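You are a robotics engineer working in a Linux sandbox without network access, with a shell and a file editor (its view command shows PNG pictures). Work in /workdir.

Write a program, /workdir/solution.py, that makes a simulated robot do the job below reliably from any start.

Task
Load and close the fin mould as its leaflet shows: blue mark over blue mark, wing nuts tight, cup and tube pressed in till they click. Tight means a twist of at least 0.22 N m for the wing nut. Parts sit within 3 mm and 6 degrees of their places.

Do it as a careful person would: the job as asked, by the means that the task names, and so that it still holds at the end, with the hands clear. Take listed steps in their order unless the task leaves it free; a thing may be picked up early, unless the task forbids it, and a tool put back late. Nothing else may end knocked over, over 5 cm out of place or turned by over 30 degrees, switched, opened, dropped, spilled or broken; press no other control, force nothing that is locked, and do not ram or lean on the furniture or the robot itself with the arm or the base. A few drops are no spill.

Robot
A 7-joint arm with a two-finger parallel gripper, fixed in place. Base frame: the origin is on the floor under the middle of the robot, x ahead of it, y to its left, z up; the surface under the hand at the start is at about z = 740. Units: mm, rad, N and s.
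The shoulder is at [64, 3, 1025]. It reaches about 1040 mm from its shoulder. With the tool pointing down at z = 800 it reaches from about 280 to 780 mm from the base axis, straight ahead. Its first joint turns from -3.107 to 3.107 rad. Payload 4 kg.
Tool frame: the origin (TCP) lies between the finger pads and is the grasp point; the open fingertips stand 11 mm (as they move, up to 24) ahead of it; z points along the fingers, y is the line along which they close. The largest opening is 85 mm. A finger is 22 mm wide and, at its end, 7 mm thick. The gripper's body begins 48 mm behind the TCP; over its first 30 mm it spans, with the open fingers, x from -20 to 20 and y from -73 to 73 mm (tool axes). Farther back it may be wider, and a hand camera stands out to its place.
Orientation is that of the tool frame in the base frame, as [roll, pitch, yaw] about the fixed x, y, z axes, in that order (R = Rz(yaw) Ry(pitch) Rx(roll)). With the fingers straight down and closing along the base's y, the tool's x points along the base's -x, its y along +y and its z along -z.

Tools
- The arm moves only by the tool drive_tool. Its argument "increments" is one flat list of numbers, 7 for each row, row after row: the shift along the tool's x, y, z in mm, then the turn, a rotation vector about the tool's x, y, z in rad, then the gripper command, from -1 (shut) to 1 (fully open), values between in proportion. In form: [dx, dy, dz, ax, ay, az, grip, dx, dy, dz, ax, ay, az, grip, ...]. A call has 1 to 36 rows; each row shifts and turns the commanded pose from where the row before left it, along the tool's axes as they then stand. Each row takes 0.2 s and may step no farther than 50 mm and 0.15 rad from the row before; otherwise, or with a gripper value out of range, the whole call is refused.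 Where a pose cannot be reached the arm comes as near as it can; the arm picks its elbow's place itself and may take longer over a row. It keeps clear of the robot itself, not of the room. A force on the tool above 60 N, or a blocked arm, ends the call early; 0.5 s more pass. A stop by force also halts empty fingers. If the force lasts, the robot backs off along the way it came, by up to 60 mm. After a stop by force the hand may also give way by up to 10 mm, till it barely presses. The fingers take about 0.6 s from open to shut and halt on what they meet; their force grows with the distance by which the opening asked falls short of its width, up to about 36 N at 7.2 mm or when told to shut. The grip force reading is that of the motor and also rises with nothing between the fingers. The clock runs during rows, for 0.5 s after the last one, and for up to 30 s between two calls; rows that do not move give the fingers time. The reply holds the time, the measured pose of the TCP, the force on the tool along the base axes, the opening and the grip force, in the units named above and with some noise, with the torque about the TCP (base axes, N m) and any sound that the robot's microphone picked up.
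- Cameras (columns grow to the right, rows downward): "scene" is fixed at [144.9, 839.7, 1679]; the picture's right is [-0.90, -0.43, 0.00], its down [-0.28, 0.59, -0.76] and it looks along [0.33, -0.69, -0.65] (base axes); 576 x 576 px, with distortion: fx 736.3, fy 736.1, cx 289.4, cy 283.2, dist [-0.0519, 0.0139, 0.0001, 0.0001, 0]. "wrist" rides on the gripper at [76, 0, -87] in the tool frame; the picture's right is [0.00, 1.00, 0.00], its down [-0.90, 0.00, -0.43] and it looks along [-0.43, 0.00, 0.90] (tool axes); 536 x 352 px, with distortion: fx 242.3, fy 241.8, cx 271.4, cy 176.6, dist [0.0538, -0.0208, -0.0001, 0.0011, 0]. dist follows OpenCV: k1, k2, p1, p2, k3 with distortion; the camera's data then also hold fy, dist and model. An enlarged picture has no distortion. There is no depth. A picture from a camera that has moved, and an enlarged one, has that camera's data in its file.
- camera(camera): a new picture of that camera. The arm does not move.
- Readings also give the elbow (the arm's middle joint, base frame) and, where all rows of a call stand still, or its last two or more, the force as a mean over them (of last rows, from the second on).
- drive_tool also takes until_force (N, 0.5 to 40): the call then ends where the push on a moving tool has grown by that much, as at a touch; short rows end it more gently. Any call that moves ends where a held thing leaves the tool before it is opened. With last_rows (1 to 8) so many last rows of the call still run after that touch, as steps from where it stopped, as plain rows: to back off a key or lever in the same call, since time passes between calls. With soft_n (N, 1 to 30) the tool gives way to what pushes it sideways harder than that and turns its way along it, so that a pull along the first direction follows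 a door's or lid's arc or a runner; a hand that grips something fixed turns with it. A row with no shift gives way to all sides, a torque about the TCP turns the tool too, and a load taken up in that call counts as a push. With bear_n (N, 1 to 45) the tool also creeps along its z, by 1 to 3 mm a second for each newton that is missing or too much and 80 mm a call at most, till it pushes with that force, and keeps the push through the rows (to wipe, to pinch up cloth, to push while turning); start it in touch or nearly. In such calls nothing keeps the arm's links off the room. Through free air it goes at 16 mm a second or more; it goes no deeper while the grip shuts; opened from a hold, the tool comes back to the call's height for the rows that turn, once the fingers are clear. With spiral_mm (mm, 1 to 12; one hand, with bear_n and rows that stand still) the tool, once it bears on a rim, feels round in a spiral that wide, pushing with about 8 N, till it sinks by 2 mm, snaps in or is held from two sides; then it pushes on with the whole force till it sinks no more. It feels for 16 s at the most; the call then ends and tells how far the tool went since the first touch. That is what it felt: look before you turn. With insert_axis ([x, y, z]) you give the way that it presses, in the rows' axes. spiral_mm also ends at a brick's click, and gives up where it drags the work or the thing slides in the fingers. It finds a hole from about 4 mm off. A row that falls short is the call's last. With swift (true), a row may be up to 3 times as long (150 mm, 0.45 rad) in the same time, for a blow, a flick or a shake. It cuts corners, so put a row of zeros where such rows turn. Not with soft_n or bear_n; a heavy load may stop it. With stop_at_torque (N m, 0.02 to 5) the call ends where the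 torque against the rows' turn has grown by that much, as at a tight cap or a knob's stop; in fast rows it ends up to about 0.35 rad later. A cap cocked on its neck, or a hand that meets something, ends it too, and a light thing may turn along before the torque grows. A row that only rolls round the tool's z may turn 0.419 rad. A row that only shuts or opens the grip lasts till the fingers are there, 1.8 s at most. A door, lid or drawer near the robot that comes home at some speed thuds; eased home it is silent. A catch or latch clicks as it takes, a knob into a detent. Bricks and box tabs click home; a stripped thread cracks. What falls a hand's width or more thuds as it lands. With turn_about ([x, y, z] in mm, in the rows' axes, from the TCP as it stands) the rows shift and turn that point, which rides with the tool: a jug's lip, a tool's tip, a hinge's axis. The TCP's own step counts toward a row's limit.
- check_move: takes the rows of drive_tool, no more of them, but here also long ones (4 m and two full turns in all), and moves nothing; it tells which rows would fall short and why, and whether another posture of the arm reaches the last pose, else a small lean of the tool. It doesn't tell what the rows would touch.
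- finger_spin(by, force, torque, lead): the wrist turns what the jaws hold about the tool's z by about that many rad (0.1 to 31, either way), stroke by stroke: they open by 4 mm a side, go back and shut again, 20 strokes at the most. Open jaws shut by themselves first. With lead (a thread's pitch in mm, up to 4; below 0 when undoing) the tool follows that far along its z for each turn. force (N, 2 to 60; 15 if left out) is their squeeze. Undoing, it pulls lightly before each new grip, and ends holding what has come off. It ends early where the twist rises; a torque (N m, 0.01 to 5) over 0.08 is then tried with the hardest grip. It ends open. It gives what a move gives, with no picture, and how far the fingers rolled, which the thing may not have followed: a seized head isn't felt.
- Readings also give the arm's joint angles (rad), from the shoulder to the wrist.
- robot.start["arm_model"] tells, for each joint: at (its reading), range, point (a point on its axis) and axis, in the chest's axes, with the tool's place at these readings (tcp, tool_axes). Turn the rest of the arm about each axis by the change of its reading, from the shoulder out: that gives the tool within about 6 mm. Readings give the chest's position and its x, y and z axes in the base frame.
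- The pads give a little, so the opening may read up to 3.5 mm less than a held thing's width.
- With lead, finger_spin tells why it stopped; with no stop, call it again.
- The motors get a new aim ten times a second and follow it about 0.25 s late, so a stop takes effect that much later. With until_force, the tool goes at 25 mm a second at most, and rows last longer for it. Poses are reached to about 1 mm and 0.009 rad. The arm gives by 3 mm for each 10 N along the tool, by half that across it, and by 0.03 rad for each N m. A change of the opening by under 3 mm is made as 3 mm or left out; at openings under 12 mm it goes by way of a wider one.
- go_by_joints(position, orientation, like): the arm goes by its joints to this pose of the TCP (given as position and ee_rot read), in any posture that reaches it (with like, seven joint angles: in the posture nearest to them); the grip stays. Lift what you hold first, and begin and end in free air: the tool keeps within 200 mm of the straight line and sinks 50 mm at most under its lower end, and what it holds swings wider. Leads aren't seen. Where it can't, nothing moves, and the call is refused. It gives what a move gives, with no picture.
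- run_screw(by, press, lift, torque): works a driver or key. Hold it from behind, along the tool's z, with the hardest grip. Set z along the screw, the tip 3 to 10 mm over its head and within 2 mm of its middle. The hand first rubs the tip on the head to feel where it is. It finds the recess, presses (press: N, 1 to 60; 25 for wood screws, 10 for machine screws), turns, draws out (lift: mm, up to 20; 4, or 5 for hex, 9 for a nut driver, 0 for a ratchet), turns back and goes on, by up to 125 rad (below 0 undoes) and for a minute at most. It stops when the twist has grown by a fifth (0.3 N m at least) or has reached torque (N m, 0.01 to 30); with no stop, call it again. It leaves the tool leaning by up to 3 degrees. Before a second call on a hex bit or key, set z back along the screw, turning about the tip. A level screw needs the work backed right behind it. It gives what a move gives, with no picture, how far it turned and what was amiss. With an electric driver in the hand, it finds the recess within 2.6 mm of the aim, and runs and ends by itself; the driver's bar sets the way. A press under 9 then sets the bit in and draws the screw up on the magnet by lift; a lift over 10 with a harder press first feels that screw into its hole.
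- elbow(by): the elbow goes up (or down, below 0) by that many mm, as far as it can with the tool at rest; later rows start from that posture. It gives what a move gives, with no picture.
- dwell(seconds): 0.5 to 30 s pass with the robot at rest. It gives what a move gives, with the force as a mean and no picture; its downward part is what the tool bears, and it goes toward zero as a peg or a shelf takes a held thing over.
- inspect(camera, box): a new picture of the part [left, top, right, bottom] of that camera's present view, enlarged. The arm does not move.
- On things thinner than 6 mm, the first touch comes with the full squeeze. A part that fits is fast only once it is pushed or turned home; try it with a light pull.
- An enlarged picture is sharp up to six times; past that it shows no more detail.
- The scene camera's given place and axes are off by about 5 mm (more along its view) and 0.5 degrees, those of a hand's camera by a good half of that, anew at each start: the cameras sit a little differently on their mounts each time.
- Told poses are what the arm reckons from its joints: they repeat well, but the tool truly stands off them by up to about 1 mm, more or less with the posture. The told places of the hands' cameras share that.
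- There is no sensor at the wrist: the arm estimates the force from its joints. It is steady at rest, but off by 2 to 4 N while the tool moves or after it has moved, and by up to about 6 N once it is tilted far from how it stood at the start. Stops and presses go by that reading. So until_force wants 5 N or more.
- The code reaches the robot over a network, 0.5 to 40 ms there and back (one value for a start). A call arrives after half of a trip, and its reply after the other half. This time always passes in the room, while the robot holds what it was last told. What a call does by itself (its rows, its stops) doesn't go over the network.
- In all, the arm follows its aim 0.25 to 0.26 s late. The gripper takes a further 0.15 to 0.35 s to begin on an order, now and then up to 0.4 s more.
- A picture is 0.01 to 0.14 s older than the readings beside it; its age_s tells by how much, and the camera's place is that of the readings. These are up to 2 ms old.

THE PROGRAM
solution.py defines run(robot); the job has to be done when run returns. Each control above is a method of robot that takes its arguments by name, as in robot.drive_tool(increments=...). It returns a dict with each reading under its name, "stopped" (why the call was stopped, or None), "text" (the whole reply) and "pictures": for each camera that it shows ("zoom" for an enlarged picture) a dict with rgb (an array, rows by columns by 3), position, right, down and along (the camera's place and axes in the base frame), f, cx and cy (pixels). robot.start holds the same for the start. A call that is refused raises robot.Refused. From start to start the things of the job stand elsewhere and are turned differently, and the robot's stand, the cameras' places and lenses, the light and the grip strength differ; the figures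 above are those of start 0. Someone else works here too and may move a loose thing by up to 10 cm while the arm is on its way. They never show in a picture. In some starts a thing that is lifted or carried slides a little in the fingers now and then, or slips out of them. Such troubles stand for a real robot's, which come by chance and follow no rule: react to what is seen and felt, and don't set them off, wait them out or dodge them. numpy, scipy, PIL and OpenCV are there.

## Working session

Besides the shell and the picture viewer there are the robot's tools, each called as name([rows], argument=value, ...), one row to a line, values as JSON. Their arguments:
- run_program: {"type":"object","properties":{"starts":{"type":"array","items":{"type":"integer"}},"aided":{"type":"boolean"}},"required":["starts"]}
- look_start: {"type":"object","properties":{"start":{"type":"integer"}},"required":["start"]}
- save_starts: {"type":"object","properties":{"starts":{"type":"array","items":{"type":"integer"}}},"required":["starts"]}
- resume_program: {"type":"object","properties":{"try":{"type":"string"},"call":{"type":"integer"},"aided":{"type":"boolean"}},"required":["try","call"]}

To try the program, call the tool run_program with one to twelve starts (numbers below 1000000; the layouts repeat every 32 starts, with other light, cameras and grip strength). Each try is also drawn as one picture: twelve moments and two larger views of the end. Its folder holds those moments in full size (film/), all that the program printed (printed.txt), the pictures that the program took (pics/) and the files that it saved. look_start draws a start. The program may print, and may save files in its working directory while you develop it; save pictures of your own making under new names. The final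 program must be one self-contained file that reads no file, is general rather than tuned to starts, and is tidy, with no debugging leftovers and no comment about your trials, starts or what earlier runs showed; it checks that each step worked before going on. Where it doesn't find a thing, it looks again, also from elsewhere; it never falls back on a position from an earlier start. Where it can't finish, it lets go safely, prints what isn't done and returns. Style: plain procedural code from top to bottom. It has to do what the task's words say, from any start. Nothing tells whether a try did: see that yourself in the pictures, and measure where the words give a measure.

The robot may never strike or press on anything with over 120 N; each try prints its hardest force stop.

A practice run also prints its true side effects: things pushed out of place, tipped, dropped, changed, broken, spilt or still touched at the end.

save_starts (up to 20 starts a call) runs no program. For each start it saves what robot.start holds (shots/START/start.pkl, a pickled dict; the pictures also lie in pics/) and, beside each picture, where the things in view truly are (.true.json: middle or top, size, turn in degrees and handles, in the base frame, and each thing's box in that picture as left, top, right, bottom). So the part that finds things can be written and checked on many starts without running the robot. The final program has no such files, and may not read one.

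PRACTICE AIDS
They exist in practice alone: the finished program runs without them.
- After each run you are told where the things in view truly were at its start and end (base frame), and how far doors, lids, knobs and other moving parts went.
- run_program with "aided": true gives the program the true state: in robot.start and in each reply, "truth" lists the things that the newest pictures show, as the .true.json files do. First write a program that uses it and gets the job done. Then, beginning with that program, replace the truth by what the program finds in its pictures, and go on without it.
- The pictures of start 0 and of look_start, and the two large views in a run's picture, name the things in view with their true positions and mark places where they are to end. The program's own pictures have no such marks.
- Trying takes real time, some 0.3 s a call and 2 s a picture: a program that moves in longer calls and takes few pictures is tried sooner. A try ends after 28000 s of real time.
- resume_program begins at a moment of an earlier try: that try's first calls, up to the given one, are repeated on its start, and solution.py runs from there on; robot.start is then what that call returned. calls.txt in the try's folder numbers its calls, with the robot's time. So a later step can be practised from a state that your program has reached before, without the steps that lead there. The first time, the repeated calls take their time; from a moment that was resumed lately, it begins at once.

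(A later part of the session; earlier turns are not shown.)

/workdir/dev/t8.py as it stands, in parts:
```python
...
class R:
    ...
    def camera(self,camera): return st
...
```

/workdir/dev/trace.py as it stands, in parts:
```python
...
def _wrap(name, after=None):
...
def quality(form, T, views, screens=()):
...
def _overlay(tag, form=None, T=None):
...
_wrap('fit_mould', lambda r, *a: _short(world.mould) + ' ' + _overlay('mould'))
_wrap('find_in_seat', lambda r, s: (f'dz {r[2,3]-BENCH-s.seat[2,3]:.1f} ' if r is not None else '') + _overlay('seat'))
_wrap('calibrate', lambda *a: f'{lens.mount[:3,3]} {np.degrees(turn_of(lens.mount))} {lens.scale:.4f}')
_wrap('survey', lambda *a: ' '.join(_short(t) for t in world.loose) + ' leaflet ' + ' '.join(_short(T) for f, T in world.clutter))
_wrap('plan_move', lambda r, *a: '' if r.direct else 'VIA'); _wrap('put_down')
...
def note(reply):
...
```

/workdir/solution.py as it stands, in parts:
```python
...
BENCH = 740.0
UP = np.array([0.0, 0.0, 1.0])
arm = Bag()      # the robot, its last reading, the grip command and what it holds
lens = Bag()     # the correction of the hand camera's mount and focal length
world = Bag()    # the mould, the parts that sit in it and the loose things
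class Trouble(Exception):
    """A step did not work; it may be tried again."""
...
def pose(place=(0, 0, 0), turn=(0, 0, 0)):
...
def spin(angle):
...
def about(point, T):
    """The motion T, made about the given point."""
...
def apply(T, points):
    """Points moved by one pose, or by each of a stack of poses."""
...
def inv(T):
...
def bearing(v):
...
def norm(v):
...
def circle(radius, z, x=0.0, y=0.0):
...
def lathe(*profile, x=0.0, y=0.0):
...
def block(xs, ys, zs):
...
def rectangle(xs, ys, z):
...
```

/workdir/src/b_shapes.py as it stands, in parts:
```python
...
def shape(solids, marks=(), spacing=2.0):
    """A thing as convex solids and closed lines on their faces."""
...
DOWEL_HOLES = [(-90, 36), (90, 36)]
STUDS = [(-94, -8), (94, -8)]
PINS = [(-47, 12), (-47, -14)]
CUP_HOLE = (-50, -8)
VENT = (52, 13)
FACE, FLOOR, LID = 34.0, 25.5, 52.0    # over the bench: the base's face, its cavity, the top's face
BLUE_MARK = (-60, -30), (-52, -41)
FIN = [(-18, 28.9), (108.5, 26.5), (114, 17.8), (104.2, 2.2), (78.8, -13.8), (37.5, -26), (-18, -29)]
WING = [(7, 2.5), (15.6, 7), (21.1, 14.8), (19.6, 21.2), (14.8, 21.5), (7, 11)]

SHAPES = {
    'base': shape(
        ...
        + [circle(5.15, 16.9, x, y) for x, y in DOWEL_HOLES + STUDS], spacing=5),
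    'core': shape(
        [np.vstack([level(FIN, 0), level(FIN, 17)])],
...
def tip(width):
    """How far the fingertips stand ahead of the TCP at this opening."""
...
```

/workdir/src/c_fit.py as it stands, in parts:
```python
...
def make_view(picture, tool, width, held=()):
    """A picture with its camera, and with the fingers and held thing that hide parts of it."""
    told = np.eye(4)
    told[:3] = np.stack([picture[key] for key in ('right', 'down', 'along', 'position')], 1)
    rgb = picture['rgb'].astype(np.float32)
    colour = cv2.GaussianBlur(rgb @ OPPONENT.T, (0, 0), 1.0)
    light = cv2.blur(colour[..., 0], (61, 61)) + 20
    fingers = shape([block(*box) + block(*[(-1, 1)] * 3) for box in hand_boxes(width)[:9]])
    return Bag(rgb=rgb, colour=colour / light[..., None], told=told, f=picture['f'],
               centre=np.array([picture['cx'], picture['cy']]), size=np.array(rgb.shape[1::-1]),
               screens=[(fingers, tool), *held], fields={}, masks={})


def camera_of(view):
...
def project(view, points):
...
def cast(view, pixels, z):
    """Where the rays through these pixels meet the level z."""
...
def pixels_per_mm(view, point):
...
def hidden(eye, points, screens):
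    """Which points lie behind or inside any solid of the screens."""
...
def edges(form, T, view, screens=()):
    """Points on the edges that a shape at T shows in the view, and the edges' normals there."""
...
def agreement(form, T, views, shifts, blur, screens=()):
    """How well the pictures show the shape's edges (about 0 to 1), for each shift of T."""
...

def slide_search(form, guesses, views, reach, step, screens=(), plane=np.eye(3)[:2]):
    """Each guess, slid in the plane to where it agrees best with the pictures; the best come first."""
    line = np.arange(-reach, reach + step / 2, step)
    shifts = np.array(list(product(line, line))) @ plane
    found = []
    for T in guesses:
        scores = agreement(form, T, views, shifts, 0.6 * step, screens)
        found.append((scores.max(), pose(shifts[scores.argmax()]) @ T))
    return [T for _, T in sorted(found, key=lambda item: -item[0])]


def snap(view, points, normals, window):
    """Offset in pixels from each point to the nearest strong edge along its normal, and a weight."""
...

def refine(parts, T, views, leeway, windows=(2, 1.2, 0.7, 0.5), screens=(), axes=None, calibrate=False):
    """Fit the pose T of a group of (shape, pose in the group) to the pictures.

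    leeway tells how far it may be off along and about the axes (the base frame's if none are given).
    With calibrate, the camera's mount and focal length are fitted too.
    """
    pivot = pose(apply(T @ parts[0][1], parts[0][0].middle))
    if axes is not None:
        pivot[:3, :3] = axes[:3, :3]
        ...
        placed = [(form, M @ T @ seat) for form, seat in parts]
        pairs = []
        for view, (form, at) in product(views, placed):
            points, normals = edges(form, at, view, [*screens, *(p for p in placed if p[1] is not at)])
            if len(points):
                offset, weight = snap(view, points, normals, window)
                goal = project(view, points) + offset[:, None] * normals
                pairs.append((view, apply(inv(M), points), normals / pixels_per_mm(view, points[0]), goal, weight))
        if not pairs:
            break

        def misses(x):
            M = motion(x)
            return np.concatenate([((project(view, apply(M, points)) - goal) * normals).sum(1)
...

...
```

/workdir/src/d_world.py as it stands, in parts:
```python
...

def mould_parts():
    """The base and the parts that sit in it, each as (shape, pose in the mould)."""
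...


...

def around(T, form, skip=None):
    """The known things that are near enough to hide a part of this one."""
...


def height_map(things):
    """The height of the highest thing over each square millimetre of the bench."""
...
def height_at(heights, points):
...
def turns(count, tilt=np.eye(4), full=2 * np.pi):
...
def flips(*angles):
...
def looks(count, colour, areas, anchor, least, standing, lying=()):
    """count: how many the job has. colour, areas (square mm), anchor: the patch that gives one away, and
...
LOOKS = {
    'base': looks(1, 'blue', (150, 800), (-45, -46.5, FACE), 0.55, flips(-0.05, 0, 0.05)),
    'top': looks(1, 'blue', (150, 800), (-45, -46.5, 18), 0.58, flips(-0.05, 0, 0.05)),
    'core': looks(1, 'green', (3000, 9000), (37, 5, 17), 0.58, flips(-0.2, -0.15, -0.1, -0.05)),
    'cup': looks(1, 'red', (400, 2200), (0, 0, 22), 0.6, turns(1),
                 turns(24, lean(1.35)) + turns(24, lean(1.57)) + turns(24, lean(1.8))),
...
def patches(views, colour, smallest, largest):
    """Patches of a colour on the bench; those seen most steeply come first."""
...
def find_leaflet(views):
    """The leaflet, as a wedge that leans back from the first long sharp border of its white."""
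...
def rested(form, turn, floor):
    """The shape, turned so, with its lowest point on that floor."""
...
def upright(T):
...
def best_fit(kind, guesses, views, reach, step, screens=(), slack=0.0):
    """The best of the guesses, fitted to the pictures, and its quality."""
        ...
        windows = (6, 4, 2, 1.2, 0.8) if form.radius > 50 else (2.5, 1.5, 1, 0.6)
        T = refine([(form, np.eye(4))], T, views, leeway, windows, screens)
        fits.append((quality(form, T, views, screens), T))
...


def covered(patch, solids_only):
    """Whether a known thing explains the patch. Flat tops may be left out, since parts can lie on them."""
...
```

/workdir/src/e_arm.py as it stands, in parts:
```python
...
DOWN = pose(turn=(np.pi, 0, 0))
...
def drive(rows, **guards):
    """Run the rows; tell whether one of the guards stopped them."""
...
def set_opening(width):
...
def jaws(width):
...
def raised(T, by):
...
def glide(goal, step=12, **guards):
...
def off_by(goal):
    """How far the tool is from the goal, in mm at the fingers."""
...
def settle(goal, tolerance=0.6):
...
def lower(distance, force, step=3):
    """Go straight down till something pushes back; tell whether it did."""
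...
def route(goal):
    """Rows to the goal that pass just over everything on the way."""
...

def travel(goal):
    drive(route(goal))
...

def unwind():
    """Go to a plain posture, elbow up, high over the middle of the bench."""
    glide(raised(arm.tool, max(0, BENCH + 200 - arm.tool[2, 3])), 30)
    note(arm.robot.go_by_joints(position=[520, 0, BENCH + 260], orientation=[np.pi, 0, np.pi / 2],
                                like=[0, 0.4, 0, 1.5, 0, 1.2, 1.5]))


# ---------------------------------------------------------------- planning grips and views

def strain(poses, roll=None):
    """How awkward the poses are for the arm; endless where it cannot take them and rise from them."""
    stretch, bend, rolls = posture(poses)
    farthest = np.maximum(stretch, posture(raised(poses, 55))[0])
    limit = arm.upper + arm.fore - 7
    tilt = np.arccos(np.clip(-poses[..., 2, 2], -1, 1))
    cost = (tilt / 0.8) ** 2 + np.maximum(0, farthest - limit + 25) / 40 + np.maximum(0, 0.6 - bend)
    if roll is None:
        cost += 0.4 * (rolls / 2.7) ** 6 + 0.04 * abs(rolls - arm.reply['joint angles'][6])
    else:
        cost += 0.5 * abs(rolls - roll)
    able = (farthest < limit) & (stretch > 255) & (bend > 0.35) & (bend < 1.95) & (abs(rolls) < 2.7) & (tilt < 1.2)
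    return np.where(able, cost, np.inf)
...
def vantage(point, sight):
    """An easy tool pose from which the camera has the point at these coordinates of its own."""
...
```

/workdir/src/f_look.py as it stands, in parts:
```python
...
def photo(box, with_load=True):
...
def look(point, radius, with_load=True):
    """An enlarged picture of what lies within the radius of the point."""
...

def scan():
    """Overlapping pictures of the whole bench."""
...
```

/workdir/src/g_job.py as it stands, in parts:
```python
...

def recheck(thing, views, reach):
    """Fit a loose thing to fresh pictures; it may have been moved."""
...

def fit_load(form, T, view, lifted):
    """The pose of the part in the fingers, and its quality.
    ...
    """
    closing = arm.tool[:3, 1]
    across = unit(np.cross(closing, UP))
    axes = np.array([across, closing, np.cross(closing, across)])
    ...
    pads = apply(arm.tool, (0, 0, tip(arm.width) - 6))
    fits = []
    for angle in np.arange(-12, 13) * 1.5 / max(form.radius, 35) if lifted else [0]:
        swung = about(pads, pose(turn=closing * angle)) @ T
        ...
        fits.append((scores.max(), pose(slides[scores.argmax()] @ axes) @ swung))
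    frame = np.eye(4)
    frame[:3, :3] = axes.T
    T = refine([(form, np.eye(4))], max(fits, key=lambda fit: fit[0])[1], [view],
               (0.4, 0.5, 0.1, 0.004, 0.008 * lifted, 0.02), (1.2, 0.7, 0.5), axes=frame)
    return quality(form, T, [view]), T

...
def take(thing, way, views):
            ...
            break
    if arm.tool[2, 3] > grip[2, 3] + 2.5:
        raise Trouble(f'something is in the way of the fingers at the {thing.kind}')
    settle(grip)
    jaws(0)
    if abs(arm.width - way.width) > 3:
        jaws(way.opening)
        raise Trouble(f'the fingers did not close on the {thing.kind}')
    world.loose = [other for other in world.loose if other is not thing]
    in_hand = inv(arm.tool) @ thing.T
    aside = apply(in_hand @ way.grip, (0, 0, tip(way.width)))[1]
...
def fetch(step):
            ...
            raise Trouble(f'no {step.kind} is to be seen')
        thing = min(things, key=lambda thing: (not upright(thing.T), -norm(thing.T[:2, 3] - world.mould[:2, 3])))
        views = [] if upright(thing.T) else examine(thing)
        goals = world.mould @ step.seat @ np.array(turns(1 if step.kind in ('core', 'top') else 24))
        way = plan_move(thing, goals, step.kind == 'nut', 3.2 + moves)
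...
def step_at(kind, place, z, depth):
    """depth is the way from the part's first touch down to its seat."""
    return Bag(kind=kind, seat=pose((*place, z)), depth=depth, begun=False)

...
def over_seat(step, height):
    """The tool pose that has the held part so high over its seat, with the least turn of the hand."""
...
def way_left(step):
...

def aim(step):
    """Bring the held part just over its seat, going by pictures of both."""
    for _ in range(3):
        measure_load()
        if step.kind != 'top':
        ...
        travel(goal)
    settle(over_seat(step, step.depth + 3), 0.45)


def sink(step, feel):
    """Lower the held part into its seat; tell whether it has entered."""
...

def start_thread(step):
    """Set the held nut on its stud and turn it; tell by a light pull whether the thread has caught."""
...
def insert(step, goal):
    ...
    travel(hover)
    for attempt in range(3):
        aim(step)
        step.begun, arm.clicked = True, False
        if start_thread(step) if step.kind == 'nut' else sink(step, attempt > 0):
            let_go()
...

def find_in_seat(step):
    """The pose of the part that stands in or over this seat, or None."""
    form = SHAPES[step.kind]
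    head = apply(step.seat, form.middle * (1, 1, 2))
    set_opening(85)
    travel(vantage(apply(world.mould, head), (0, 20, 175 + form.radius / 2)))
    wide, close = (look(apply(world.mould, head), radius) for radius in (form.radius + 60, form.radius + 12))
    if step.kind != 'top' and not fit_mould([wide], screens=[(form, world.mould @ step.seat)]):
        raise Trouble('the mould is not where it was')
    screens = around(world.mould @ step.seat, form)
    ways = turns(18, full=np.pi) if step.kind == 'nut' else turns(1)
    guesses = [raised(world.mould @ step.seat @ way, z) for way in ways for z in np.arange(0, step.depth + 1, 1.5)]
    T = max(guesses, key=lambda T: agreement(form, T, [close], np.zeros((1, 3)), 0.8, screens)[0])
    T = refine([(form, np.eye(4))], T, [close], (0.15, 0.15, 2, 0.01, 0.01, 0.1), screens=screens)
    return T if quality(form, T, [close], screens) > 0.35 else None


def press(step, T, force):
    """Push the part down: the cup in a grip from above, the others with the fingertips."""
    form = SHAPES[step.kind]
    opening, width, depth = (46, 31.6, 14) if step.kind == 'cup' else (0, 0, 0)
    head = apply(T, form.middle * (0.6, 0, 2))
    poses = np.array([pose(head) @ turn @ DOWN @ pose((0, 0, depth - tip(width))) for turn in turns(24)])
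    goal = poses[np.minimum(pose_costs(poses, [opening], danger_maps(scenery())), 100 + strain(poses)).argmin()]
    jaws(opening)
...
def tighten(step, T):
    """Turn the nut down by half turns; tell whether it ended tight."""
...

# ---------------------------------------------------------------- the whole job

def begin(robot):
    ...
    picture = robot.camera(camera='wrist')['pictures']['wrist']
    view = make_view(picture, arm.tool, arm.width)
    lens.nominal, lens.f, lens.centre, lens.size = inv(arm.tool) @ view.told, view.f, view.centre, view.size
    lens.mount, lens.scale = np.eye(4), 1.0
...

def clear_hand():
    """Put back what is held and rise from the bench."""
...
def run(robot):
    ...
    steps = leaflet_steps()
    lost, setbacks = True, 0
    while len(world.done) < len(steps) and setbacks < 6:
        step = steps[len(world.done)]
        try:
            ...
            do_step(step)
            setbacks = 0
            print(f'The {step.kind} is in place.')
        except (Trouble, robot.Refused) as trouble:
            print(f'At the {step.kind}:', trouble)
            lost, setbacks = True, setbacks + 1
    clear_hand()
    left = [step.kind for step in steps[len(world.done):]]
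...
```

View /workdir/v/a.png

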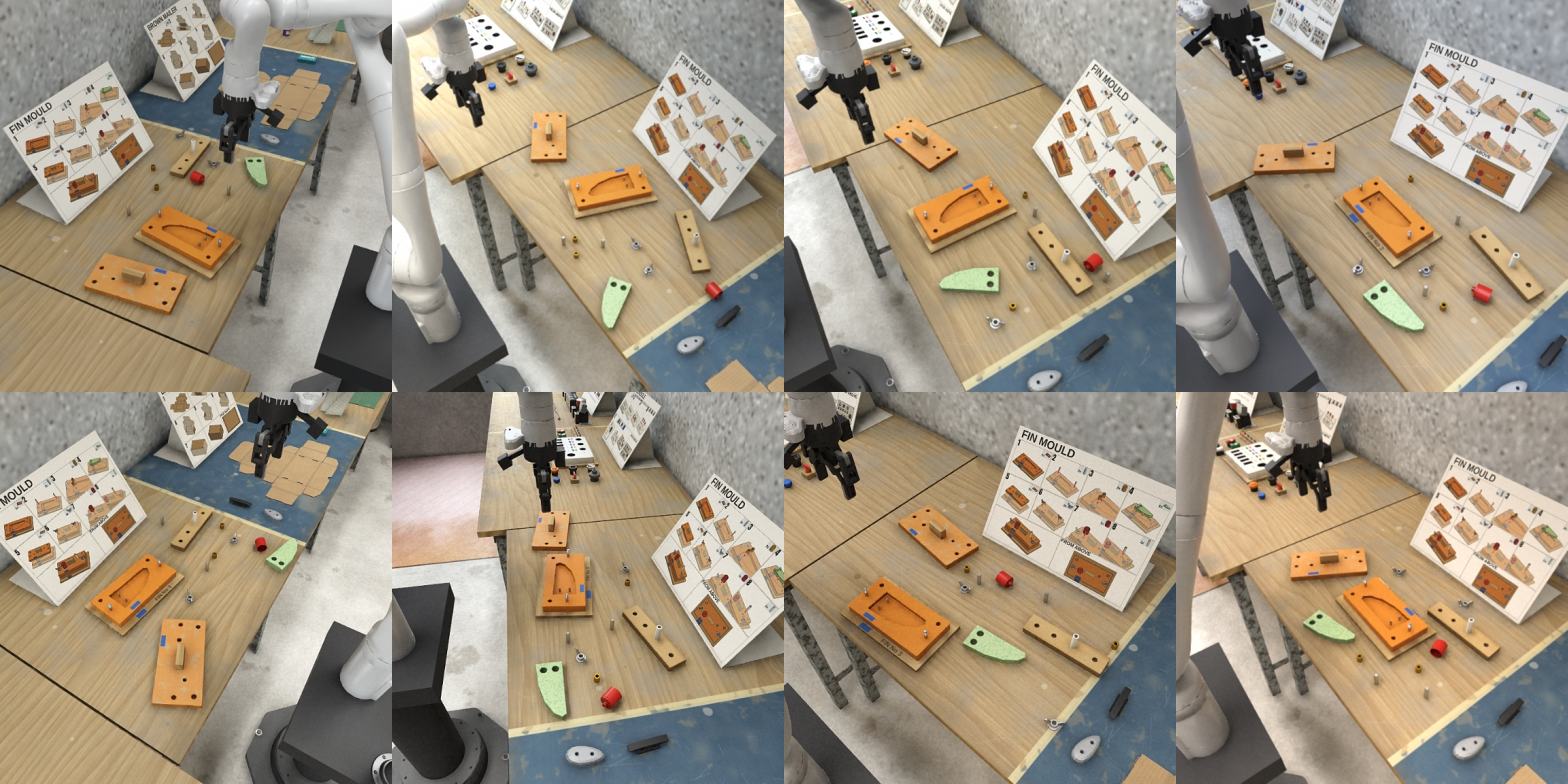

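```bash
cd /workdir && cp -r src /tmp/src_before_rework && python3 - <<'EOF'
def edit(p, *pairs):
    s=open(p).read()
    for a,b in pairs:
        if isinstance(a,tuple):
            i=s.index(a[0]); j=s.index(a[1],i) if a[1] else len(s); s=s[:i]+b+s[j:]
        else:
            assert s.count(a)==1,(p,a,s.count(a)); s=s.replace(a,b)
    open(p,'w').write(s)

edit('src/b_shapes.py',
(("SHAPES = {","    'core': shape("),'''PLATE, FLANGE = ((-109.8, 109.8), (-54.8, 54.8)), ((-122, 122), (-73, 73))
HANDLE = (-23.5, 29.2), (-9, 9)


def stud_solids(foot):
    return [lathe((4, foot), (4, 59), (3.03, 60), x=x, y=y) for x, y in STUDS]


def top_marks(z):
    return ([rectangle(*PLATE, z), rectangle(*BLUE_MARK, z), circle(5.1, z - 0.4, *CUP_HOLE), circle(4.1, z - 0.4, *VENT)]
            + [circle(5.15, z - 1.1, x, y) for x, y in DOWEL_HOLES + STUDS])


SHAPES = {
    'base': shape(
        [block(*FLANGE, (0, 12)), block(*PLATE, (12, FACE))] + stud_solids(FACE)
        + [lathe((3, FACE), (3, 36), (1.56, 39.4), x=x, y=y) for x, y in PINS],
        [rectangle(*FLANGE, 12), rectangle(*PLATE, FACE), rectangle(*BLUE_MARK, FACE)]
        + [circle(5.2, FACE - 0.8, x, y) for x, y in DOWEL_HOLES]
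        + [circle(3.03, 60, x, y) for x, y in STUDS] + [circle(1.56, 39.4, x, y) for x, y in PINS], spacing=5),
    'closed': shape(
        [block(*FLANGE, (0, 12)), block(*PLATE, (12, LID)), block(*HANDLE, (LID, LID + 30))] + stud_solids(LID),
        [rectangle(*FLANGE, 12)] + top_marks(LID), spacing=5),
    'top': shape([block(*PLATE, (0, 18)), block(*HANDLE, (18, 48))], top_marks(18), spacing=5),
'''),
("(7, 11)]\n\nPLATE","(7, 11)]\nPLATE"))

edit('src/c_fit.py',
('''    told = np.eye(4)
    told[:3] = np.stack([picture[key] for key in ('right', 'down', 'along', 'position')], 1)
''',''),
("told=told, f=","told=tool @ lens.nominal, f="),
("scores = agreement(form, T, views, shifts, 0.6 * step, screens)\n","scores = agreement(form, T, views, shifts, 0.6 * step, screens) - 0.004 * norm(shifts)\n"),
("def slide_search(form, guesses, views, reach, step, screens=(), plane=np.eye(3)[:2]):\n    \"\"\"Each guess, slid in the plane to where","def slide_search(form, guesses, views, reach, step, screens=()):\n    \"\"\"Each guess, slid sideways to where"),
("shifts = np.array(list(product(line, line))) @ plane","shifts = block(line, line, [0])"),
(("def refine(","        if not pairs:"),'''def refine(form, T, views, leeway, windows=(2, 1.2, 0.7, 0.5), screens=(), axes=np.eye(3), calibrate=False):
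    """Fit the pose T of a shape to the pictures.

    leeway tells how far it may be off along and about the axes.
    With calibrate, the camera's mount and focal length are fitted too.
    """
    pivot = pose(apply(T, form.middle))
    pivot[:3, :3] = np.transpose(axes)
    leeway = np.array([*leeway, *([4, 4, 4, 0.01, 0.01, 0.01, 0.01] if calibrate else [])]) + 1e-6
    mount, scale = lens.mount, lens.scale

    def motion(x):
        if calibrate:
            lens.mount, lens.scale = mount @ pose(x[6:9], x[9:12]), scale * (1 + x[12])
        return pivot @ pose(x[:3], x[3:6]) @ inv(pivot)

    x = np.zeros(len(leeway))
    for window in windows:
        M = motion(x)
        pairs = []
        for view in views:
            points, normals = edges(form, M @ T, view, screens)
            if len(points):
                offset, weight = snap(view, points, normals, window)
                goal = project(view, points) + offset[:, None] * normals
                pairs.append((view, apply(inv(M), points), normals / pixels_per_mm(view, points[0]), goal, weight))
'''))

edit('src/d_world.py',
(("def mould_parts():","def around("),'''def mould_kind():
    return 'closed' if any(step.kind == 'top' for step in world.done) else 'base'


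def seated():
    """The parts that sit in the mould, each as (shape, pose)."""
    return [(SHAPES[step.kind], world.mould @ step.seat) for step in world.done if step.kind != 'top']


def scenery(skip=None):
    """Everything known but the one thing to skip, each as (shape, pose)."""
    mould = [] if world.mould is None else [(SHAPES[mould_kind()], world.mould), *seated()]
    return mould + world.leaflet + world.obstacles + [(SHAPES[t.kind], t.T) for t in world.loose if t is not skip]


'''),
("    'top': looks(","    'closed': looks(1, 'blue', (150, 800), (-45, -46.5, LID), 0.55, flips(-0.05, 0, 0.05)),\n    'top': looks("),
("T = refine([(form, np.eye(4))], T, views, leeway, windows, screens)","T = refine(form, T, views, leeway, windows, screens)"),
(("def covered(",None),'''def covered(patch, flat_too):
    """Whether a known thing explains the patch. Large flat ones may be left out, since parts can lie on them."""
    things = [(Bag(planes=[planes for solid, planes in zip(form.solids, form.planes)
                           if flat_too or np.ptp(solid, axis=0).max() < 60]), T) for form, T in scenery()]
    return hidden(camera_of(patch.view)[:3, 3], patch.place[None], things + world.leaflet)[0]


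def floors_under(patch, heights, rise):
    """The levels on which a thing may rest whose point, so high over them, shows in the patch."""
    levels = BENCH + np.array([0, 12, 17.5, FACE, LID])[:, None]
    spots = cast(patch.view, patch.pixel, levels + rise)
    near = height_at(heights, spots[:, None] + block((-4, 4), (-4, 4), [0]))
    floors = list(levels[(abs(near - levels) < 2).any(1), 0])
    return floors + [BENCH + FLOOR] * (BENCH + FACE in floors)


def search(kind, views, lying=False, floor=None, slack=0.0):
    """(quality, pose) of all that looks like such a thing on that floor, or else on whatever is under it."""
    sort, form = LOOKS[kind], SHAPES[kind]
    ways, anchor = (sort.lying, form.middle) if lying else (sort.standing, sort.anchor)
    heights = height_map(scenery())
    found, tried = [], []
    for patch in patches(views, sort.colour, *sort.areas) if ways else []:
        if not patch.whole or covered(patch, floor == BENCH):
            continue
        rests = [rested(form, spin(patch.way) @ way, 0) for way in ways]
        for level in [floor] if floor else floors_under(patch, heights, apply(rests[0], anchor)[2]):
            points = [apply(T, anchor) for T in rests]
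            spots = [cast(patch.view, patch.pixel, level + point[2]) for point in points]
            if spots[0][0] > 260 and all(norm(spots[0] - other) > 5 for other in tried):
                tried.append(spots[0])
                guesses = [pose(spot - point) @ T for spot, point, T in zip(spots, points, rests)]
                found.append(best_fit(kind, guesses, views, 7.5, 1.5, around(guesses[0], form), slack))
    return [fit for fit in found if fit[0] > sort.least]
'''))

edit('src/f_look.py',
(("def scan():",None),'''def look_twice(point, radius, distance):
    """Pictures of the point from two sides."""
    set_opening(85)
    views = []
    for side in (-55, 55):
        travel(vantage(point, (side, -20, distance)))
        views.append(look(point, radius))
    return views


def scan():
    """Overlapping pictures of the whole bench; each scan looks from other places than the one before."""
    world.scans += 1
    heading, x = ((np.pi / 2, 550), (-np.pi / 2, 535), (np.pi / 2, 510))[(world.scans - 1) % 3]
    jaws(85)
    rows = np.linspace(-460, 460, 9)
    views = []
    for y in rows[::-1] if arm.tool[1, 3] > 0 else rows:
        travel(pose((x - 30 * (abs(y) > 400), y, BENCH + 250)) @ spin(heading) @ DOWN)
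        for left in (0, 0.245, 0.49):
            views.append(photo(np.array([left, 0.05, left + 0.51, 0.56]) * np.tile(lens.size, 2)))
    return views


def fit_mould(views, screens=()):
    """Fit the mould's pose anew, since it slides easily; tell whether the pictures bear it out."""
    form, screens = SHAPES[mould_kind()], [*screens, *seated()]
    guesses = [world.mould @ spin(angle) for angle in (0, -0.02, 0.02, -0.04, 0.04)]
    T = slide_search(form, guesses, views, 7.5, 1.5, screens)[0]
    T = refine(form, T, views, (2, 2, 0, 0, 0, 0.02), screens=screens)
    good = quality(form, T, views, screens) > 0.42
    if good:
        world.mould = T
    return good


def find_mould(views):
    if world.mould is not None and fit_mould(views):
        return
    world.mould = None
    found = search(mould_kind(), views, floor=BENCH, slack=5)
    if not found:
        raise Trouble('the mould is not to be seen')
    T = max(found, key=lambda fit: fit[0])[1]
    world.mould = raised(T, BENCH - T[2, 3])


def calibrate(views):
    """Fit the camera's mount to pictures of the mould from several sides and heights."""
    middle = world.mould[:3, 3]
    heading = bearing(middle - arm.shoulder)
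    views = list(views)
    for angle, end in ((2.2, -1), (0.8, 1), (-0.8, -1), (-2.2, 1)):
        point = apply(world.mould, (70 * end, 0, FACE))
        travel(raised(pose(point), 70) @ spin(heading + angle) @ DOWN)
        views += [look(point, 50), look(middle, 110)]
    for windows in ((8, 6, 4, 3, 2), (1.5, 1, 0.7)):
        world.mould = refine(SHAPES['base'], world.mould, views, (5, 5, 0, 0, 0, 0.05), windows, calibrate=True)
    if quality(SHAPES['base'], world.mould, views) < 0.55:
        raise Trouble('the camera does not agree with the mould')


def usual_floor(kind):
    return BENCH + 10 * (kind == 'tube')


def collect(kind, views):
    """Note the things of this kind that are still missing.

    After the first survey they may have fallen anywhere, and what was not there at first is the more likely.
    """
    form = SHAPES[kind]
    missing = LOOKS[kind].count - sum(thing.kind == kind for thing in world.loose + world.done)
    if not missing:
        return
    found = [(score + 0.1, T) for score, T in search(kind, views, kind == 'cup', usual_floor(kind))]
    if world.first_views:
        found += search(kind, views, False, slack=1) + search(kind, views, True, slack=1)
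        found = [(score - 0.7 * quality(form, T, world.first_views), T) for score, T in found]
    found = [(score - 0.2 * sum(norm(apply(T, form.middle) - spot) < 12 for spot in world.mirages), T)
             for score, T in found]
    for _, T in sorted(found, key=lambda fit: -fit[0]):
        middle = apply(T, form.middle)
        if missing and all(norm(apply(thing.T, SHAPES[thing.kind].middle) - middle) > 10 for thing in world.loose):
            world.loose.append(Bag(kind=kind, T=T))
            missing -= 1


def find_block(views):
    """The drilled block is found by the tube that stands in it."""
    for thing in list(world.loose):
        if thing.kind == 'tube' and upright(thing.T) and abs(thing.T[2, 3] - usual_floor('tube')) < 2:
            guesses = [raised(thing.T, -10) @ turn @ pose((-18, 0, 0)) for turn in turns(90)]
            score, T = best_fit('block', guesses, views, 3, 3)
            if score > 0.35:
                world.loose.append(Bag(kind='block', T=T))


def survey():
    """Look over the whole bench and note afresh where everything is."""
    views = scan()
    world.leaflet = find_leaflet(views)
    known, world.loose = world.loose, []
    find_mould(views)
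    if not world.first_views:
        collect('top', views)
        calibrate(views)
        world.loose = []
    for thing in known:
        screens = around(thing.T, SHAPES[thing.kind])
        score, thing.T = best_fit(thing.kind, [thing.T], views, 3, 1.5, screens)
        if score > (LOOKS[thing.kind].least - 0.05 if thing.kind in LOOKS else 0.3):
            world.loose.append(thing)
    for kind in ('top', 'core', 'cup', 'tube', 'nut', 'bush', 'dowel'):
        collect(kind, views)
        if kind == 'tube' and all(thing.kind != 'block' for thing in world.loose):
            find_block(views)
    world.first_views = world.first_views or views
'''))

edit('src/e_arm.py',
(("def travel(","# ---------------------------------------------------------------- planning"),'''def unwind():
    """Go to a plain posture, elbow up, high over the middle of the bench."""
    home = np.array([520, 0, BENCH + 260])
    glide(raised(arm.tool, max(0, BENCH + 200 - arm.tool[2, 3])), 30)
    glide(pose((min(0, 600 - arm.tool[0, 3]), 0, 0)) @ arm.tool, 30)
    note(arm.robot.go_by_joints(position=home.tolist(), orientation=[np.pi, 0, np.pi / 2],
                                like=[0, 0.4, 0, 1.5, 0, 1.2, 1.5]))


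def travel(goal):
    if arm.reply['joint angles'][5] < 0 and not arm.held:
        unwind()
    drive(route(goal))
    if off_by(goal) > 8:
        unwind()
        drive(route(goal))
    if off_by(goal) > 8:
        raise Trouble('the arm fell short of a pose')


'''))

edit('src/g_job.py',
(("def recheck(","def fit_load("),'''def forget(thing):
    world.loose = [other for other in world.loose if other is not thing]


def recheck(thing, views, reach, slack=0.0):
    """Fit a loose thing to fresh pictures; it may have been moved."""
    form = SHAPES[thing.kind]
    middle, screens = apply(thing.T, form.middle), around(thing.T, form, thing)
    angles = np.linspace(-0.5, 0.5, 7) if reach > 2 and (thing.kind == 'nut' or not upright(thing.T)) else [0]
    guesses = [raised(about(middle, spin(angle)) @ thing.T, z) for angle in angles for z in {0, -slack, slack}]
    _, T = best_fit(thing.kind, guesses, views, reach, 0.75, screens, slack)
    if min(quality(form, T, [view], screens) for view in views) < LOOKS[thing.kind].least - 0.08:
        world.mirages.append(middle)
        forget(thing)
        raise Trouble(f'the {thing.kind} is not where it was')
    thing.T = T


def examine(thing):
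    """Measure a thing from two sides unless it stands as such things do; give the pictures."""
    form = SHAPES[thing.kind]
    if upright(thing.T) and abs(thing.T[2, 3] - usual_floor(thing.kind)) < 0.5:
        return []
    views = look_twice(apply(thing.T, form.middle), form.radius + 14, 175 + form.radius / 2)
    recheck(thing, views, 6, 3)
    return views


'''),
(("    frame = np.eye(4)\n","    return quality(form, T, [view]), T"),'''    leeway = (0.3 + form.radius / 100, 0.5, 0.1, 0.004, 0.008 * lifted, 0.02)
    T = refine(form, max(fits, key=lambda fit: fit[0])[1], [view], leeway, (1.5, 1, 0.7, 0.5), axes=axes)
'''),
('''    if arm.tool[2, 3] > grip[2, 3] + 2.5:
''','''    if arm.tool[2, 3] > grip[2, 3] + 2.5:
        for side in (-1, 1):
            fingertip = apply(arm.tool, (0, side * (arm.width / 2 + 9), tip(arm.width)))
            world.obstacles.append((shape([block((-3, 3), (-3, 3), (-20, 0))]), pose(fingertip)))
'''),
("    world.loose = [other for other in world.loose if other is not thing]\n    in_hand","    forget(thing)\n    in_hand"),
(("        thing = min(things, key","        goals = world.mould"),'''        things.sort(key=lambda thing: norm(thing.T[:2, 3] - (world.mould @ step.seat)[:2, 3]))
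        thing = things[step.setbacks // 2 % len(things)]
        views = examine(thing)
'''),
("depth=depth, begun=False)","depth=depth, begun=False, setbacks=0)"),
("def aim(step):\n    \"\"\"Bring the held part just over its seat, going by pictures of both.\"\"\"","def aim(step, ahead, aside):\n    \"\"\"Bring the held part just over its seat, going by pictures of both, with this offset.\"\"\""),
("    settle(over_seat(step, step.depth + 3), 0.45)","    closing = arm.tool[:3, 1]\n    settle(pose(ahead * np.cross(closing, UP) + aside * closing) @ over_seat(step, step.depth + 3), 0.45)"),
(("def sink(","def start_thread("),'''def sink(step):
    """Lower the held part into its seat; tell whether it has entered."""
    for force in (6, 11, 18):
        if 2.2 < way_left(step) and (force < 15 or 4.5 < way_left(step) < step.depth - 5):
            lower(way_left(step) + 0.7, force)
    return way_left(step) < 4.5


'''),
('''    for attempt in range(3):
        aim(step)
''','''    for offset in ((0, 0), (0, 0), (1.5, 0), (-1.5, 0), (0, 1.2), (0, -1.2), (3, 0), (-3, 0)):
        aim(step, *offset)
'''),
("sink(step, attempt > 0)","sink(step)"),
(("def find_in_seat(","def press("),'''def find_in_seat(step):
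    """The pose of the part that stands in or over this seat, or None."""
    form = SHAPES[step.kind]
    middle = apply(world.mould @ step.seat, form.middle)
    views = look_twice(middle, max(form.radius + 20, 65), 185 + form.radius / 2)
    if not fit_mould(views, [(form, world.mould @ step.seat)]):
        raise Trouble('the mould is not where it was')
    seat = world.mould @ step.seat
    screens = around(seat, form)
    ways = turns(18, full=np.pi) if step.kind == 'nut' else turns(1)
    guesses = [raised(seat @ way, z) for way in ways for z in np.arange(0, step.depth + 1, 2)]
    fits = [refine(form, T, views, (1, 1, 2, 0.03, 0.03, 0.1), (3, 2, 1.2, 0.7, 0.5)[form.radius < 50:], screens)
            for T in slide_search(form, guesses, views, 1, 1, screens)[:3]]
    score, T = max(((quality(form, T, views, screens), T) for T in fits), key=lambda fit: fit[0])
    return T if score > 0.35 else None


def proud(step, T):
    """By how much the part's highest side stands over its seat."""
    form = SHAPES[step.kind]
    return (apply(T, form.corners) - apply(world.mould @ step.seat, form.corners))[:, 2].max()


'''),
(("    for _ in range(3):\n        if T is None:","# ---------------------------------------------------------------- the whole job"),'''    for attempt in range(4):
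        if T is None:
            raise Trouble(f'the {step.kind} is not in its seat')
        if fast and proud(step, T) < 2:
            step.seat = step.seat @ spin(bearing((inv(world.mould) @ T)[:3, 0]) * (step.kind == 'nut'))
            world.done.append(step)
            return
        if step.kind == 'nut':
            fast = tighten(step, T)
        else:
            press(step, T, 38 if step.kind in ('cup', 'tube') else 14)
            fast = fast or arm.clicked or attempt > 0
        T = find_in_seat(step)
    if T is not None and step.kind != 'nut':
        step.begun = False
        world.loose.append(Bag(kind=step.kind, T=T))
    raise Trouble(f'the {step.kind} does not go home')


'''),
(("    view = make_view(picture, arm.tool, arm.width)\n","def clear_hand("),'''    camera = np.eye(4)
    camera[:3] = np.stack([picture[key] for key in ('right', 'down', 'along', 'position')], 1)
    lens.nominal, lens.mount, lens.scale = inv(arm.tool) @ camera, np.eye(4), 1.0
    view = make_view(picture, arm.tool, arm.width)
    lens.f, lens.centre, lens.size = view.f, view.centre, view.size
    world.mould, world.scans, world.first_views = None, 0, []
    world.done, world.loose, world.leaflet, world.obstacles, world.mirages = [], [], [], [], []


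'''),
(("    lost, setbacks = True, 0\n","        step = steps[len"),'''    lost = True
    while len(world.done) < len(steps) and steps[len(world.done)].setbacks < 10:
'''),
("            setbacks = 0\n",""),
("            lost, setbacks = True, setbacks + 1\n","            lost = True\n            step.setbacks += 1\n"),
)
edit('src/g_job.py', ("fits = []\n    for angle in np.arange(-12","fits = []\n    for angle in np.arange(-12"))
edit('dev/trace.py', ("for f, T in world.clutter","for f, T in world.leaflet"),
 ("_wrap('calibrate'","_wrap('aim'); _wrap('unwind'); _wrap('calibrate'"),
 ("(f'dz {r[2,3]-BENCH-s.seat[2,3]:.1f} ' if r is not None else '') + _overlay('seat')","(f'dz {r[2,3]-BENCH-s.seat[2,3]:.1f} proud {proud(s,r):.1f} ' if r is not None else '') + _overlay('seat', None, r)"))
EOF
./build.sh && python3 -m pyflakes solution.py 2>/dev/null; grep -n "clutter\|mould_parts\|calibrated\|np.eye(4))\]" solution.py; awk 'length>120' solution.py
```

```text
1444 solution.py
    return ([rectangle(*PLATE, z), rectangle(*BLUE_MARK, z), circle(5.1, z - 0.4, *CUP_HOLE), circle(4.1, z - 0.4, *VENT)]
```

```bash
cd /workdir && ls && wc -l src/*.py dev/*.py && cat build.sh && cat src/a_head.py src/b_shapes.py
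```

```text
__pycache__
build.sh
dev
mont.py
pics
runs
shots
solution.py
src
start0
tr.sh
v
   112 src/a_head.py
    86 src/b_shapes.py
   176 src/c_fit.py
   206 src/d_world.py
   333 src/e_arm.py
   137 src/f_look.py
   394 src/g_job.py
    36 dev/b1.py
    28 dev/b2.py
    67 dev/base.py
    64 dev/collect.py
    23 dev/data.py
    22 dev/e1.py
    22 dev/e2.py
    32 dev/e3.py
    27 dev/e4.py
    19 dev/e5.py
     7 dev/e6.py
    47 dev/e7.py
    65 dev/ld.py
    34 dev/off.py
    20 dev/t1.py
    47 dev/t10.py
    10 dev/t11.py
     8 dev/t12.py
    27 dev/t2.py
    11 dev/t20.py
    14 dev/t21.py
    11 dev/t22.py
    19 dev/t23.py
    13 dev/t24.py
    21 dev/t25.py
    21 dev/t26.py
    27 dev/t3.py
    44 dev/t4.py
    34 dev/t5.py
    25 dev/t6.py
    17 dev/t7.py
    28 dev/t8.py
    22 dev/t9.py
    81 dev/trace.py
     9 dev/v1.py
    17 dev/v2.py
    11 dev/v3.py
    46 dev/vis0.py
  2520 total
#!/bin/bash
# ./build.sh            -> solution.py from src/*.py
# ./build.sh dev/x.py   -> the same with dev files appended
cd /workdir && cat src/*.py "$@" > solution.py && python3 -m py_compile solution.py && wc -l solution.py
"""Load and close the fin mould: dowels, bushes, core, top, wing nuts, cup, tube.

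Lengths are in mm, angles in rad. A pose is a 4 x 4 matrix in the base frame.
A part's own frame has its origin under its foot and z upward as it sits in the mould.
"""
from itertools import product
from types import SimpleNamespace as Bag

import cv2
import numpy as np
from scipy.spatial import ConvexHull
from scipy.spatial.transform import Rotation

BENCH = 740.0
UP = np.array([0.0, 0.0, 1.0])

arm = Bag()      # the robot, its last reading, the grip command and what it holds
lens = Bag()     # the correction of the hand camera's mount and focal length
world = Bag()    # the mould, the parts that sit in it and the loose things


class Trouble(Exception):
    """A step did not work; it may be tried again."""


# ---------------------------------------------------------------- geometry

def pose(place=(0, 0, 0), turn=(0, 0, 0)):
    T = np.eye(4)
    T[:3, :3] = cv2.Rodrigues(np.array(turn, float))[0]
    T[:3, 3] = place
    return T


def spin(angle):
    return pose(turn=(0, 0, angle))


def lean(angle):
    return pose(turn=(0, angle, 0))


def about(point, T):
    """The motion T, made about the given point."""
    return pose(point) @ T @ pose(-np.asarray(point, float))


def apply(T, points):
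    """Points moved by one pose, or by each of a stack of poses."""
    points = np.asarray(points, float)
    moved = points @ np.swapaxes(T[..., :3, :3], -1, -2)
    return moved + (T[..., None, :3, 3] if points.ndim > 1 else T[..., :3, 3])


def inv(T):
    return np.linalg.inv(T)


def turn_of(T):
    return Rotation.from_matrix(T[:3, :3]).as_rotvec()


def bearing(v):
    return np.arctan2(v[..., 1], v[..., 0])


def wrap(angle):
    return (angle + np.pi) % (2 * np.pi) - np.pi


def norm(v):
    return np.linalg.norm(v, axis=-1)


def unit(v):
    return v / np.maximum(norm(v), 1e-9)[..., None]


def round_about(count):
    return np.arange(count) * 2 * np.pi / count


def circle(radius, z, x=0.0, y=0.0):
    a = round_about(32)
    return np.stack([x + radius * np.cos(a), y + radius * np.sin(a), np.full(32, float(z))], 1)


def lathe(*profile, x=0.0, y=0.0):
    return np.vstack([circle(radius, z, x, y) for radius, z in profile])


def block(xs, ys, zs):
    return np.array(list(product(xs, ys, zs)), float)


def level(outline, z):
    return np.array([(x, y, z) for x, y in outline], float)


def rectangle(xs, ys, z):
    return level([(xs[i], ys[j]) for i, j in ((0, 0), (1, 0), (1, 1), (0, 1))], z)


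def along(corners, spacing):
    """Evenly spaced points on a closed polygon, and its direction at each."""
    sides = np.roll(corners, -1, 0) - corners
    ends = np.cumsum(norm(sides))
    count = max(20, int(ends[-1] / spacing))
    s = (np.arange(count) + 0.5) * ends[-1] / count
    i = np.searchsorted(ends, s)
    way = unit(sides[i])
    return corners[i] + sides[i] - way * (ends[i] - s)[:, None], way


# ---------------------------------------------------------------- shapes

def shape(solids, marks=(), spacing=2.0):
    """A thing as convex solids and closed lines on their faces."""
    corners = np.vstack(solids)
    planes = [np.unique(ConvexHull(solid).equations.round(4), axis=0) for solid in solids]
    middle = (corners.min(0) + corners.max(0)) / 2
    return Bag(solids=solids, marks=[along(mark, spacing) for mark in marks], planes=planes,
               spacing=spacing, corners=corners, middle=middle, radius=norm(corners - middle).max())


DOWEL_HOLES = [(-90, 36), (90, 36)]
STUDS = [(-94, -8), (94, -8)]
PINS = [(-47, 12), (-47, -14)]
CUP_HOLE = (-50, -8)
VENT = (52, 13)
FACE, FLOOR, LID = 34.0, 25.5, 52.0    # over the bench: the base's face, its cavity, the top's face
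BLUE_MARK = (-60, -30), (-52, -41)
FIN = [(-18, 28.9), (108.5, 26.5), (114, 17.8), (104.2, 2.2), (78.8, -13.8), (37.5, -26), (-18, -29)]
WING = [(7, 2.5), (15.6, 7), (21.1, 14.8), (19.6, 21.2), (14.8, 21.5), (7, 11)]
PLATE, FLANGE = ((-109.8, 109.8), (-54.8, 54.8)), ((-122, 122), (-73, 73))
HANDLE = (-23.5, 29.2), (-9, 9)


def stud_solids(foot):
    return [lathe((4, foot), (4, 59), (3.03, 60), x=x, y=y) for x, y in STUDS]


def top_marks(z):
    return ([rectangle(*PLATE, z), rectangle(*BLUE_MARK, z), circle(5.1, z - 0.4, *CUP_HOLE), circle(4.1, z - 0.4, *VENT)]
            + [circle(5.15, z - 1.1, x, y) for x, y in DOWEL_HOLES + STUDS])


SHAPES = {
    'base': shape(
        [block(*FLANGE, (0, 12)), block(*PLATE, (12, FACE))] + stud_solids(FACE)
        + [lathe((3, FACE), (3, 36), (1.56, 39.4), x=x, y=y) for x, y in PINS],
        [rectangle(*FLANGE, 12), rectangle(*PLATE, FACE), rectangle(*BLUE_MARK, FACE)]
        + [circle(5.2, FACE - 0.8, x, y) for x, y in DOWEL_HOLES]
        + [circle(3.03, 60, x, y) for x, y in STUDS] + [circle(1.56, 39.4, x, y) for x, y in PINS], spacing=5),
    'closed': shape(
        [block(*FLANGE, (0, 12)), block(*PLATE, (12, LID)), block(*HANDLE, (LID, LID + 30))] + stud_solids(LID),
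        [rectangle(*FLANGE, 12)] + top_marks(LID), spacing=5),
    'top': shape([block(*PLATE, (0, 18)), block(*HANDLE, (18, 48))], top_marks(18), spacing=5),
    'core': shape(
        [np.vstack([level(FIN, 0), level(FIN, 17)])],
        [circle(7.5, z, 0, y) for y in (-13, 13) for z in (0.9, 16.1)], spacing=4),
    'dowel': shape(
        [lathe((3.55, 0), (5, 4), (5, 32), (3.55, 36))], [circle(3.55, 0), circle(3.55, 36)], spacing=2.5),
    'bush': shape(
        [lathe((6.95, 0.4), (6.95, 16.6))], [circle(r, z) for r in (4.15, 6.5) for z in (0, 17)]),
    'nut': shape(
        [lathe((11.5, 0), (11.5, 2.6)), lathe((7.5, 2.6), (7.5, 10.8))]
        + [np.array([(side * x, y, z) for x, z in WING for y in (-1.5, 1.5)]) for side in (-1, 1)],
        [circle(4.8, 11), circle(7.1, 11), circle(4.8, 0)]),
    'cup': shape(
        [lathe((15.2, 8), (16, 8.8), (16, 39.7), (15.7, 40)), lathe((4.4, 0), (4.85, 0.5), (4.85, 8))],
        [circle(13.7, 40), circle(3, 0)]),
    'tube': shape(
        [lathe((6.5, 8), (6.5, 49.5), (6, 50)), lathe((3.4, 0), (3.85, 0.5), (3.85, 8))],
        [circle(3.95, 50)], spacing=2.5),
    'block': shape(
        [block((-98, 98), (-24, 24), (0, 18))], [circle(5.5, 17.5, x) for x in (-73, -28, 74)], spacing=5),
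}


def tip(width):
    """How far the fingertips stand ahead of the TCP at this opening."""
    return np.sqrt(57.15 ** 2 - (width / 2 - 5.5) ** 2) - 32.5


def hand_boxes(width):
    """The hand in the tool frame as boxes: fingers first, then its body, camera and wrist."""
    y, z = width / 2, tip(width)
    finger = [((-11, 11), (y, y + 7), (z - 38, z)),
              ((-8, 8), (y + 7, y + 14.5), (z - 38, z - 2)),
              ((-14, 14), (y + 7, y + 23), (z - 38, z - 22)),
              ((-19, 19), (min(y, 12), y + 32), (z - 65, z - 38))]
    other = [(xs, (-ys[1], -ys[0]), zs) for xs, ys, zs in finger]
    wide = max(y + 32, 64)
    return finger + other + [
        ((-20, 20), (-wide, wide), (-85, -48)), ((-38, 38), (-45, 45), (-140, -72)),
        ((-46, 46), (-46, 46), (-360, -140)), ((63, 101), (-14, 14), (-118, -81)),
        ((40, 90), (-48, 48), (-170, -135)), ((-66, -38), (-20, 20), (-150, -95))]
```

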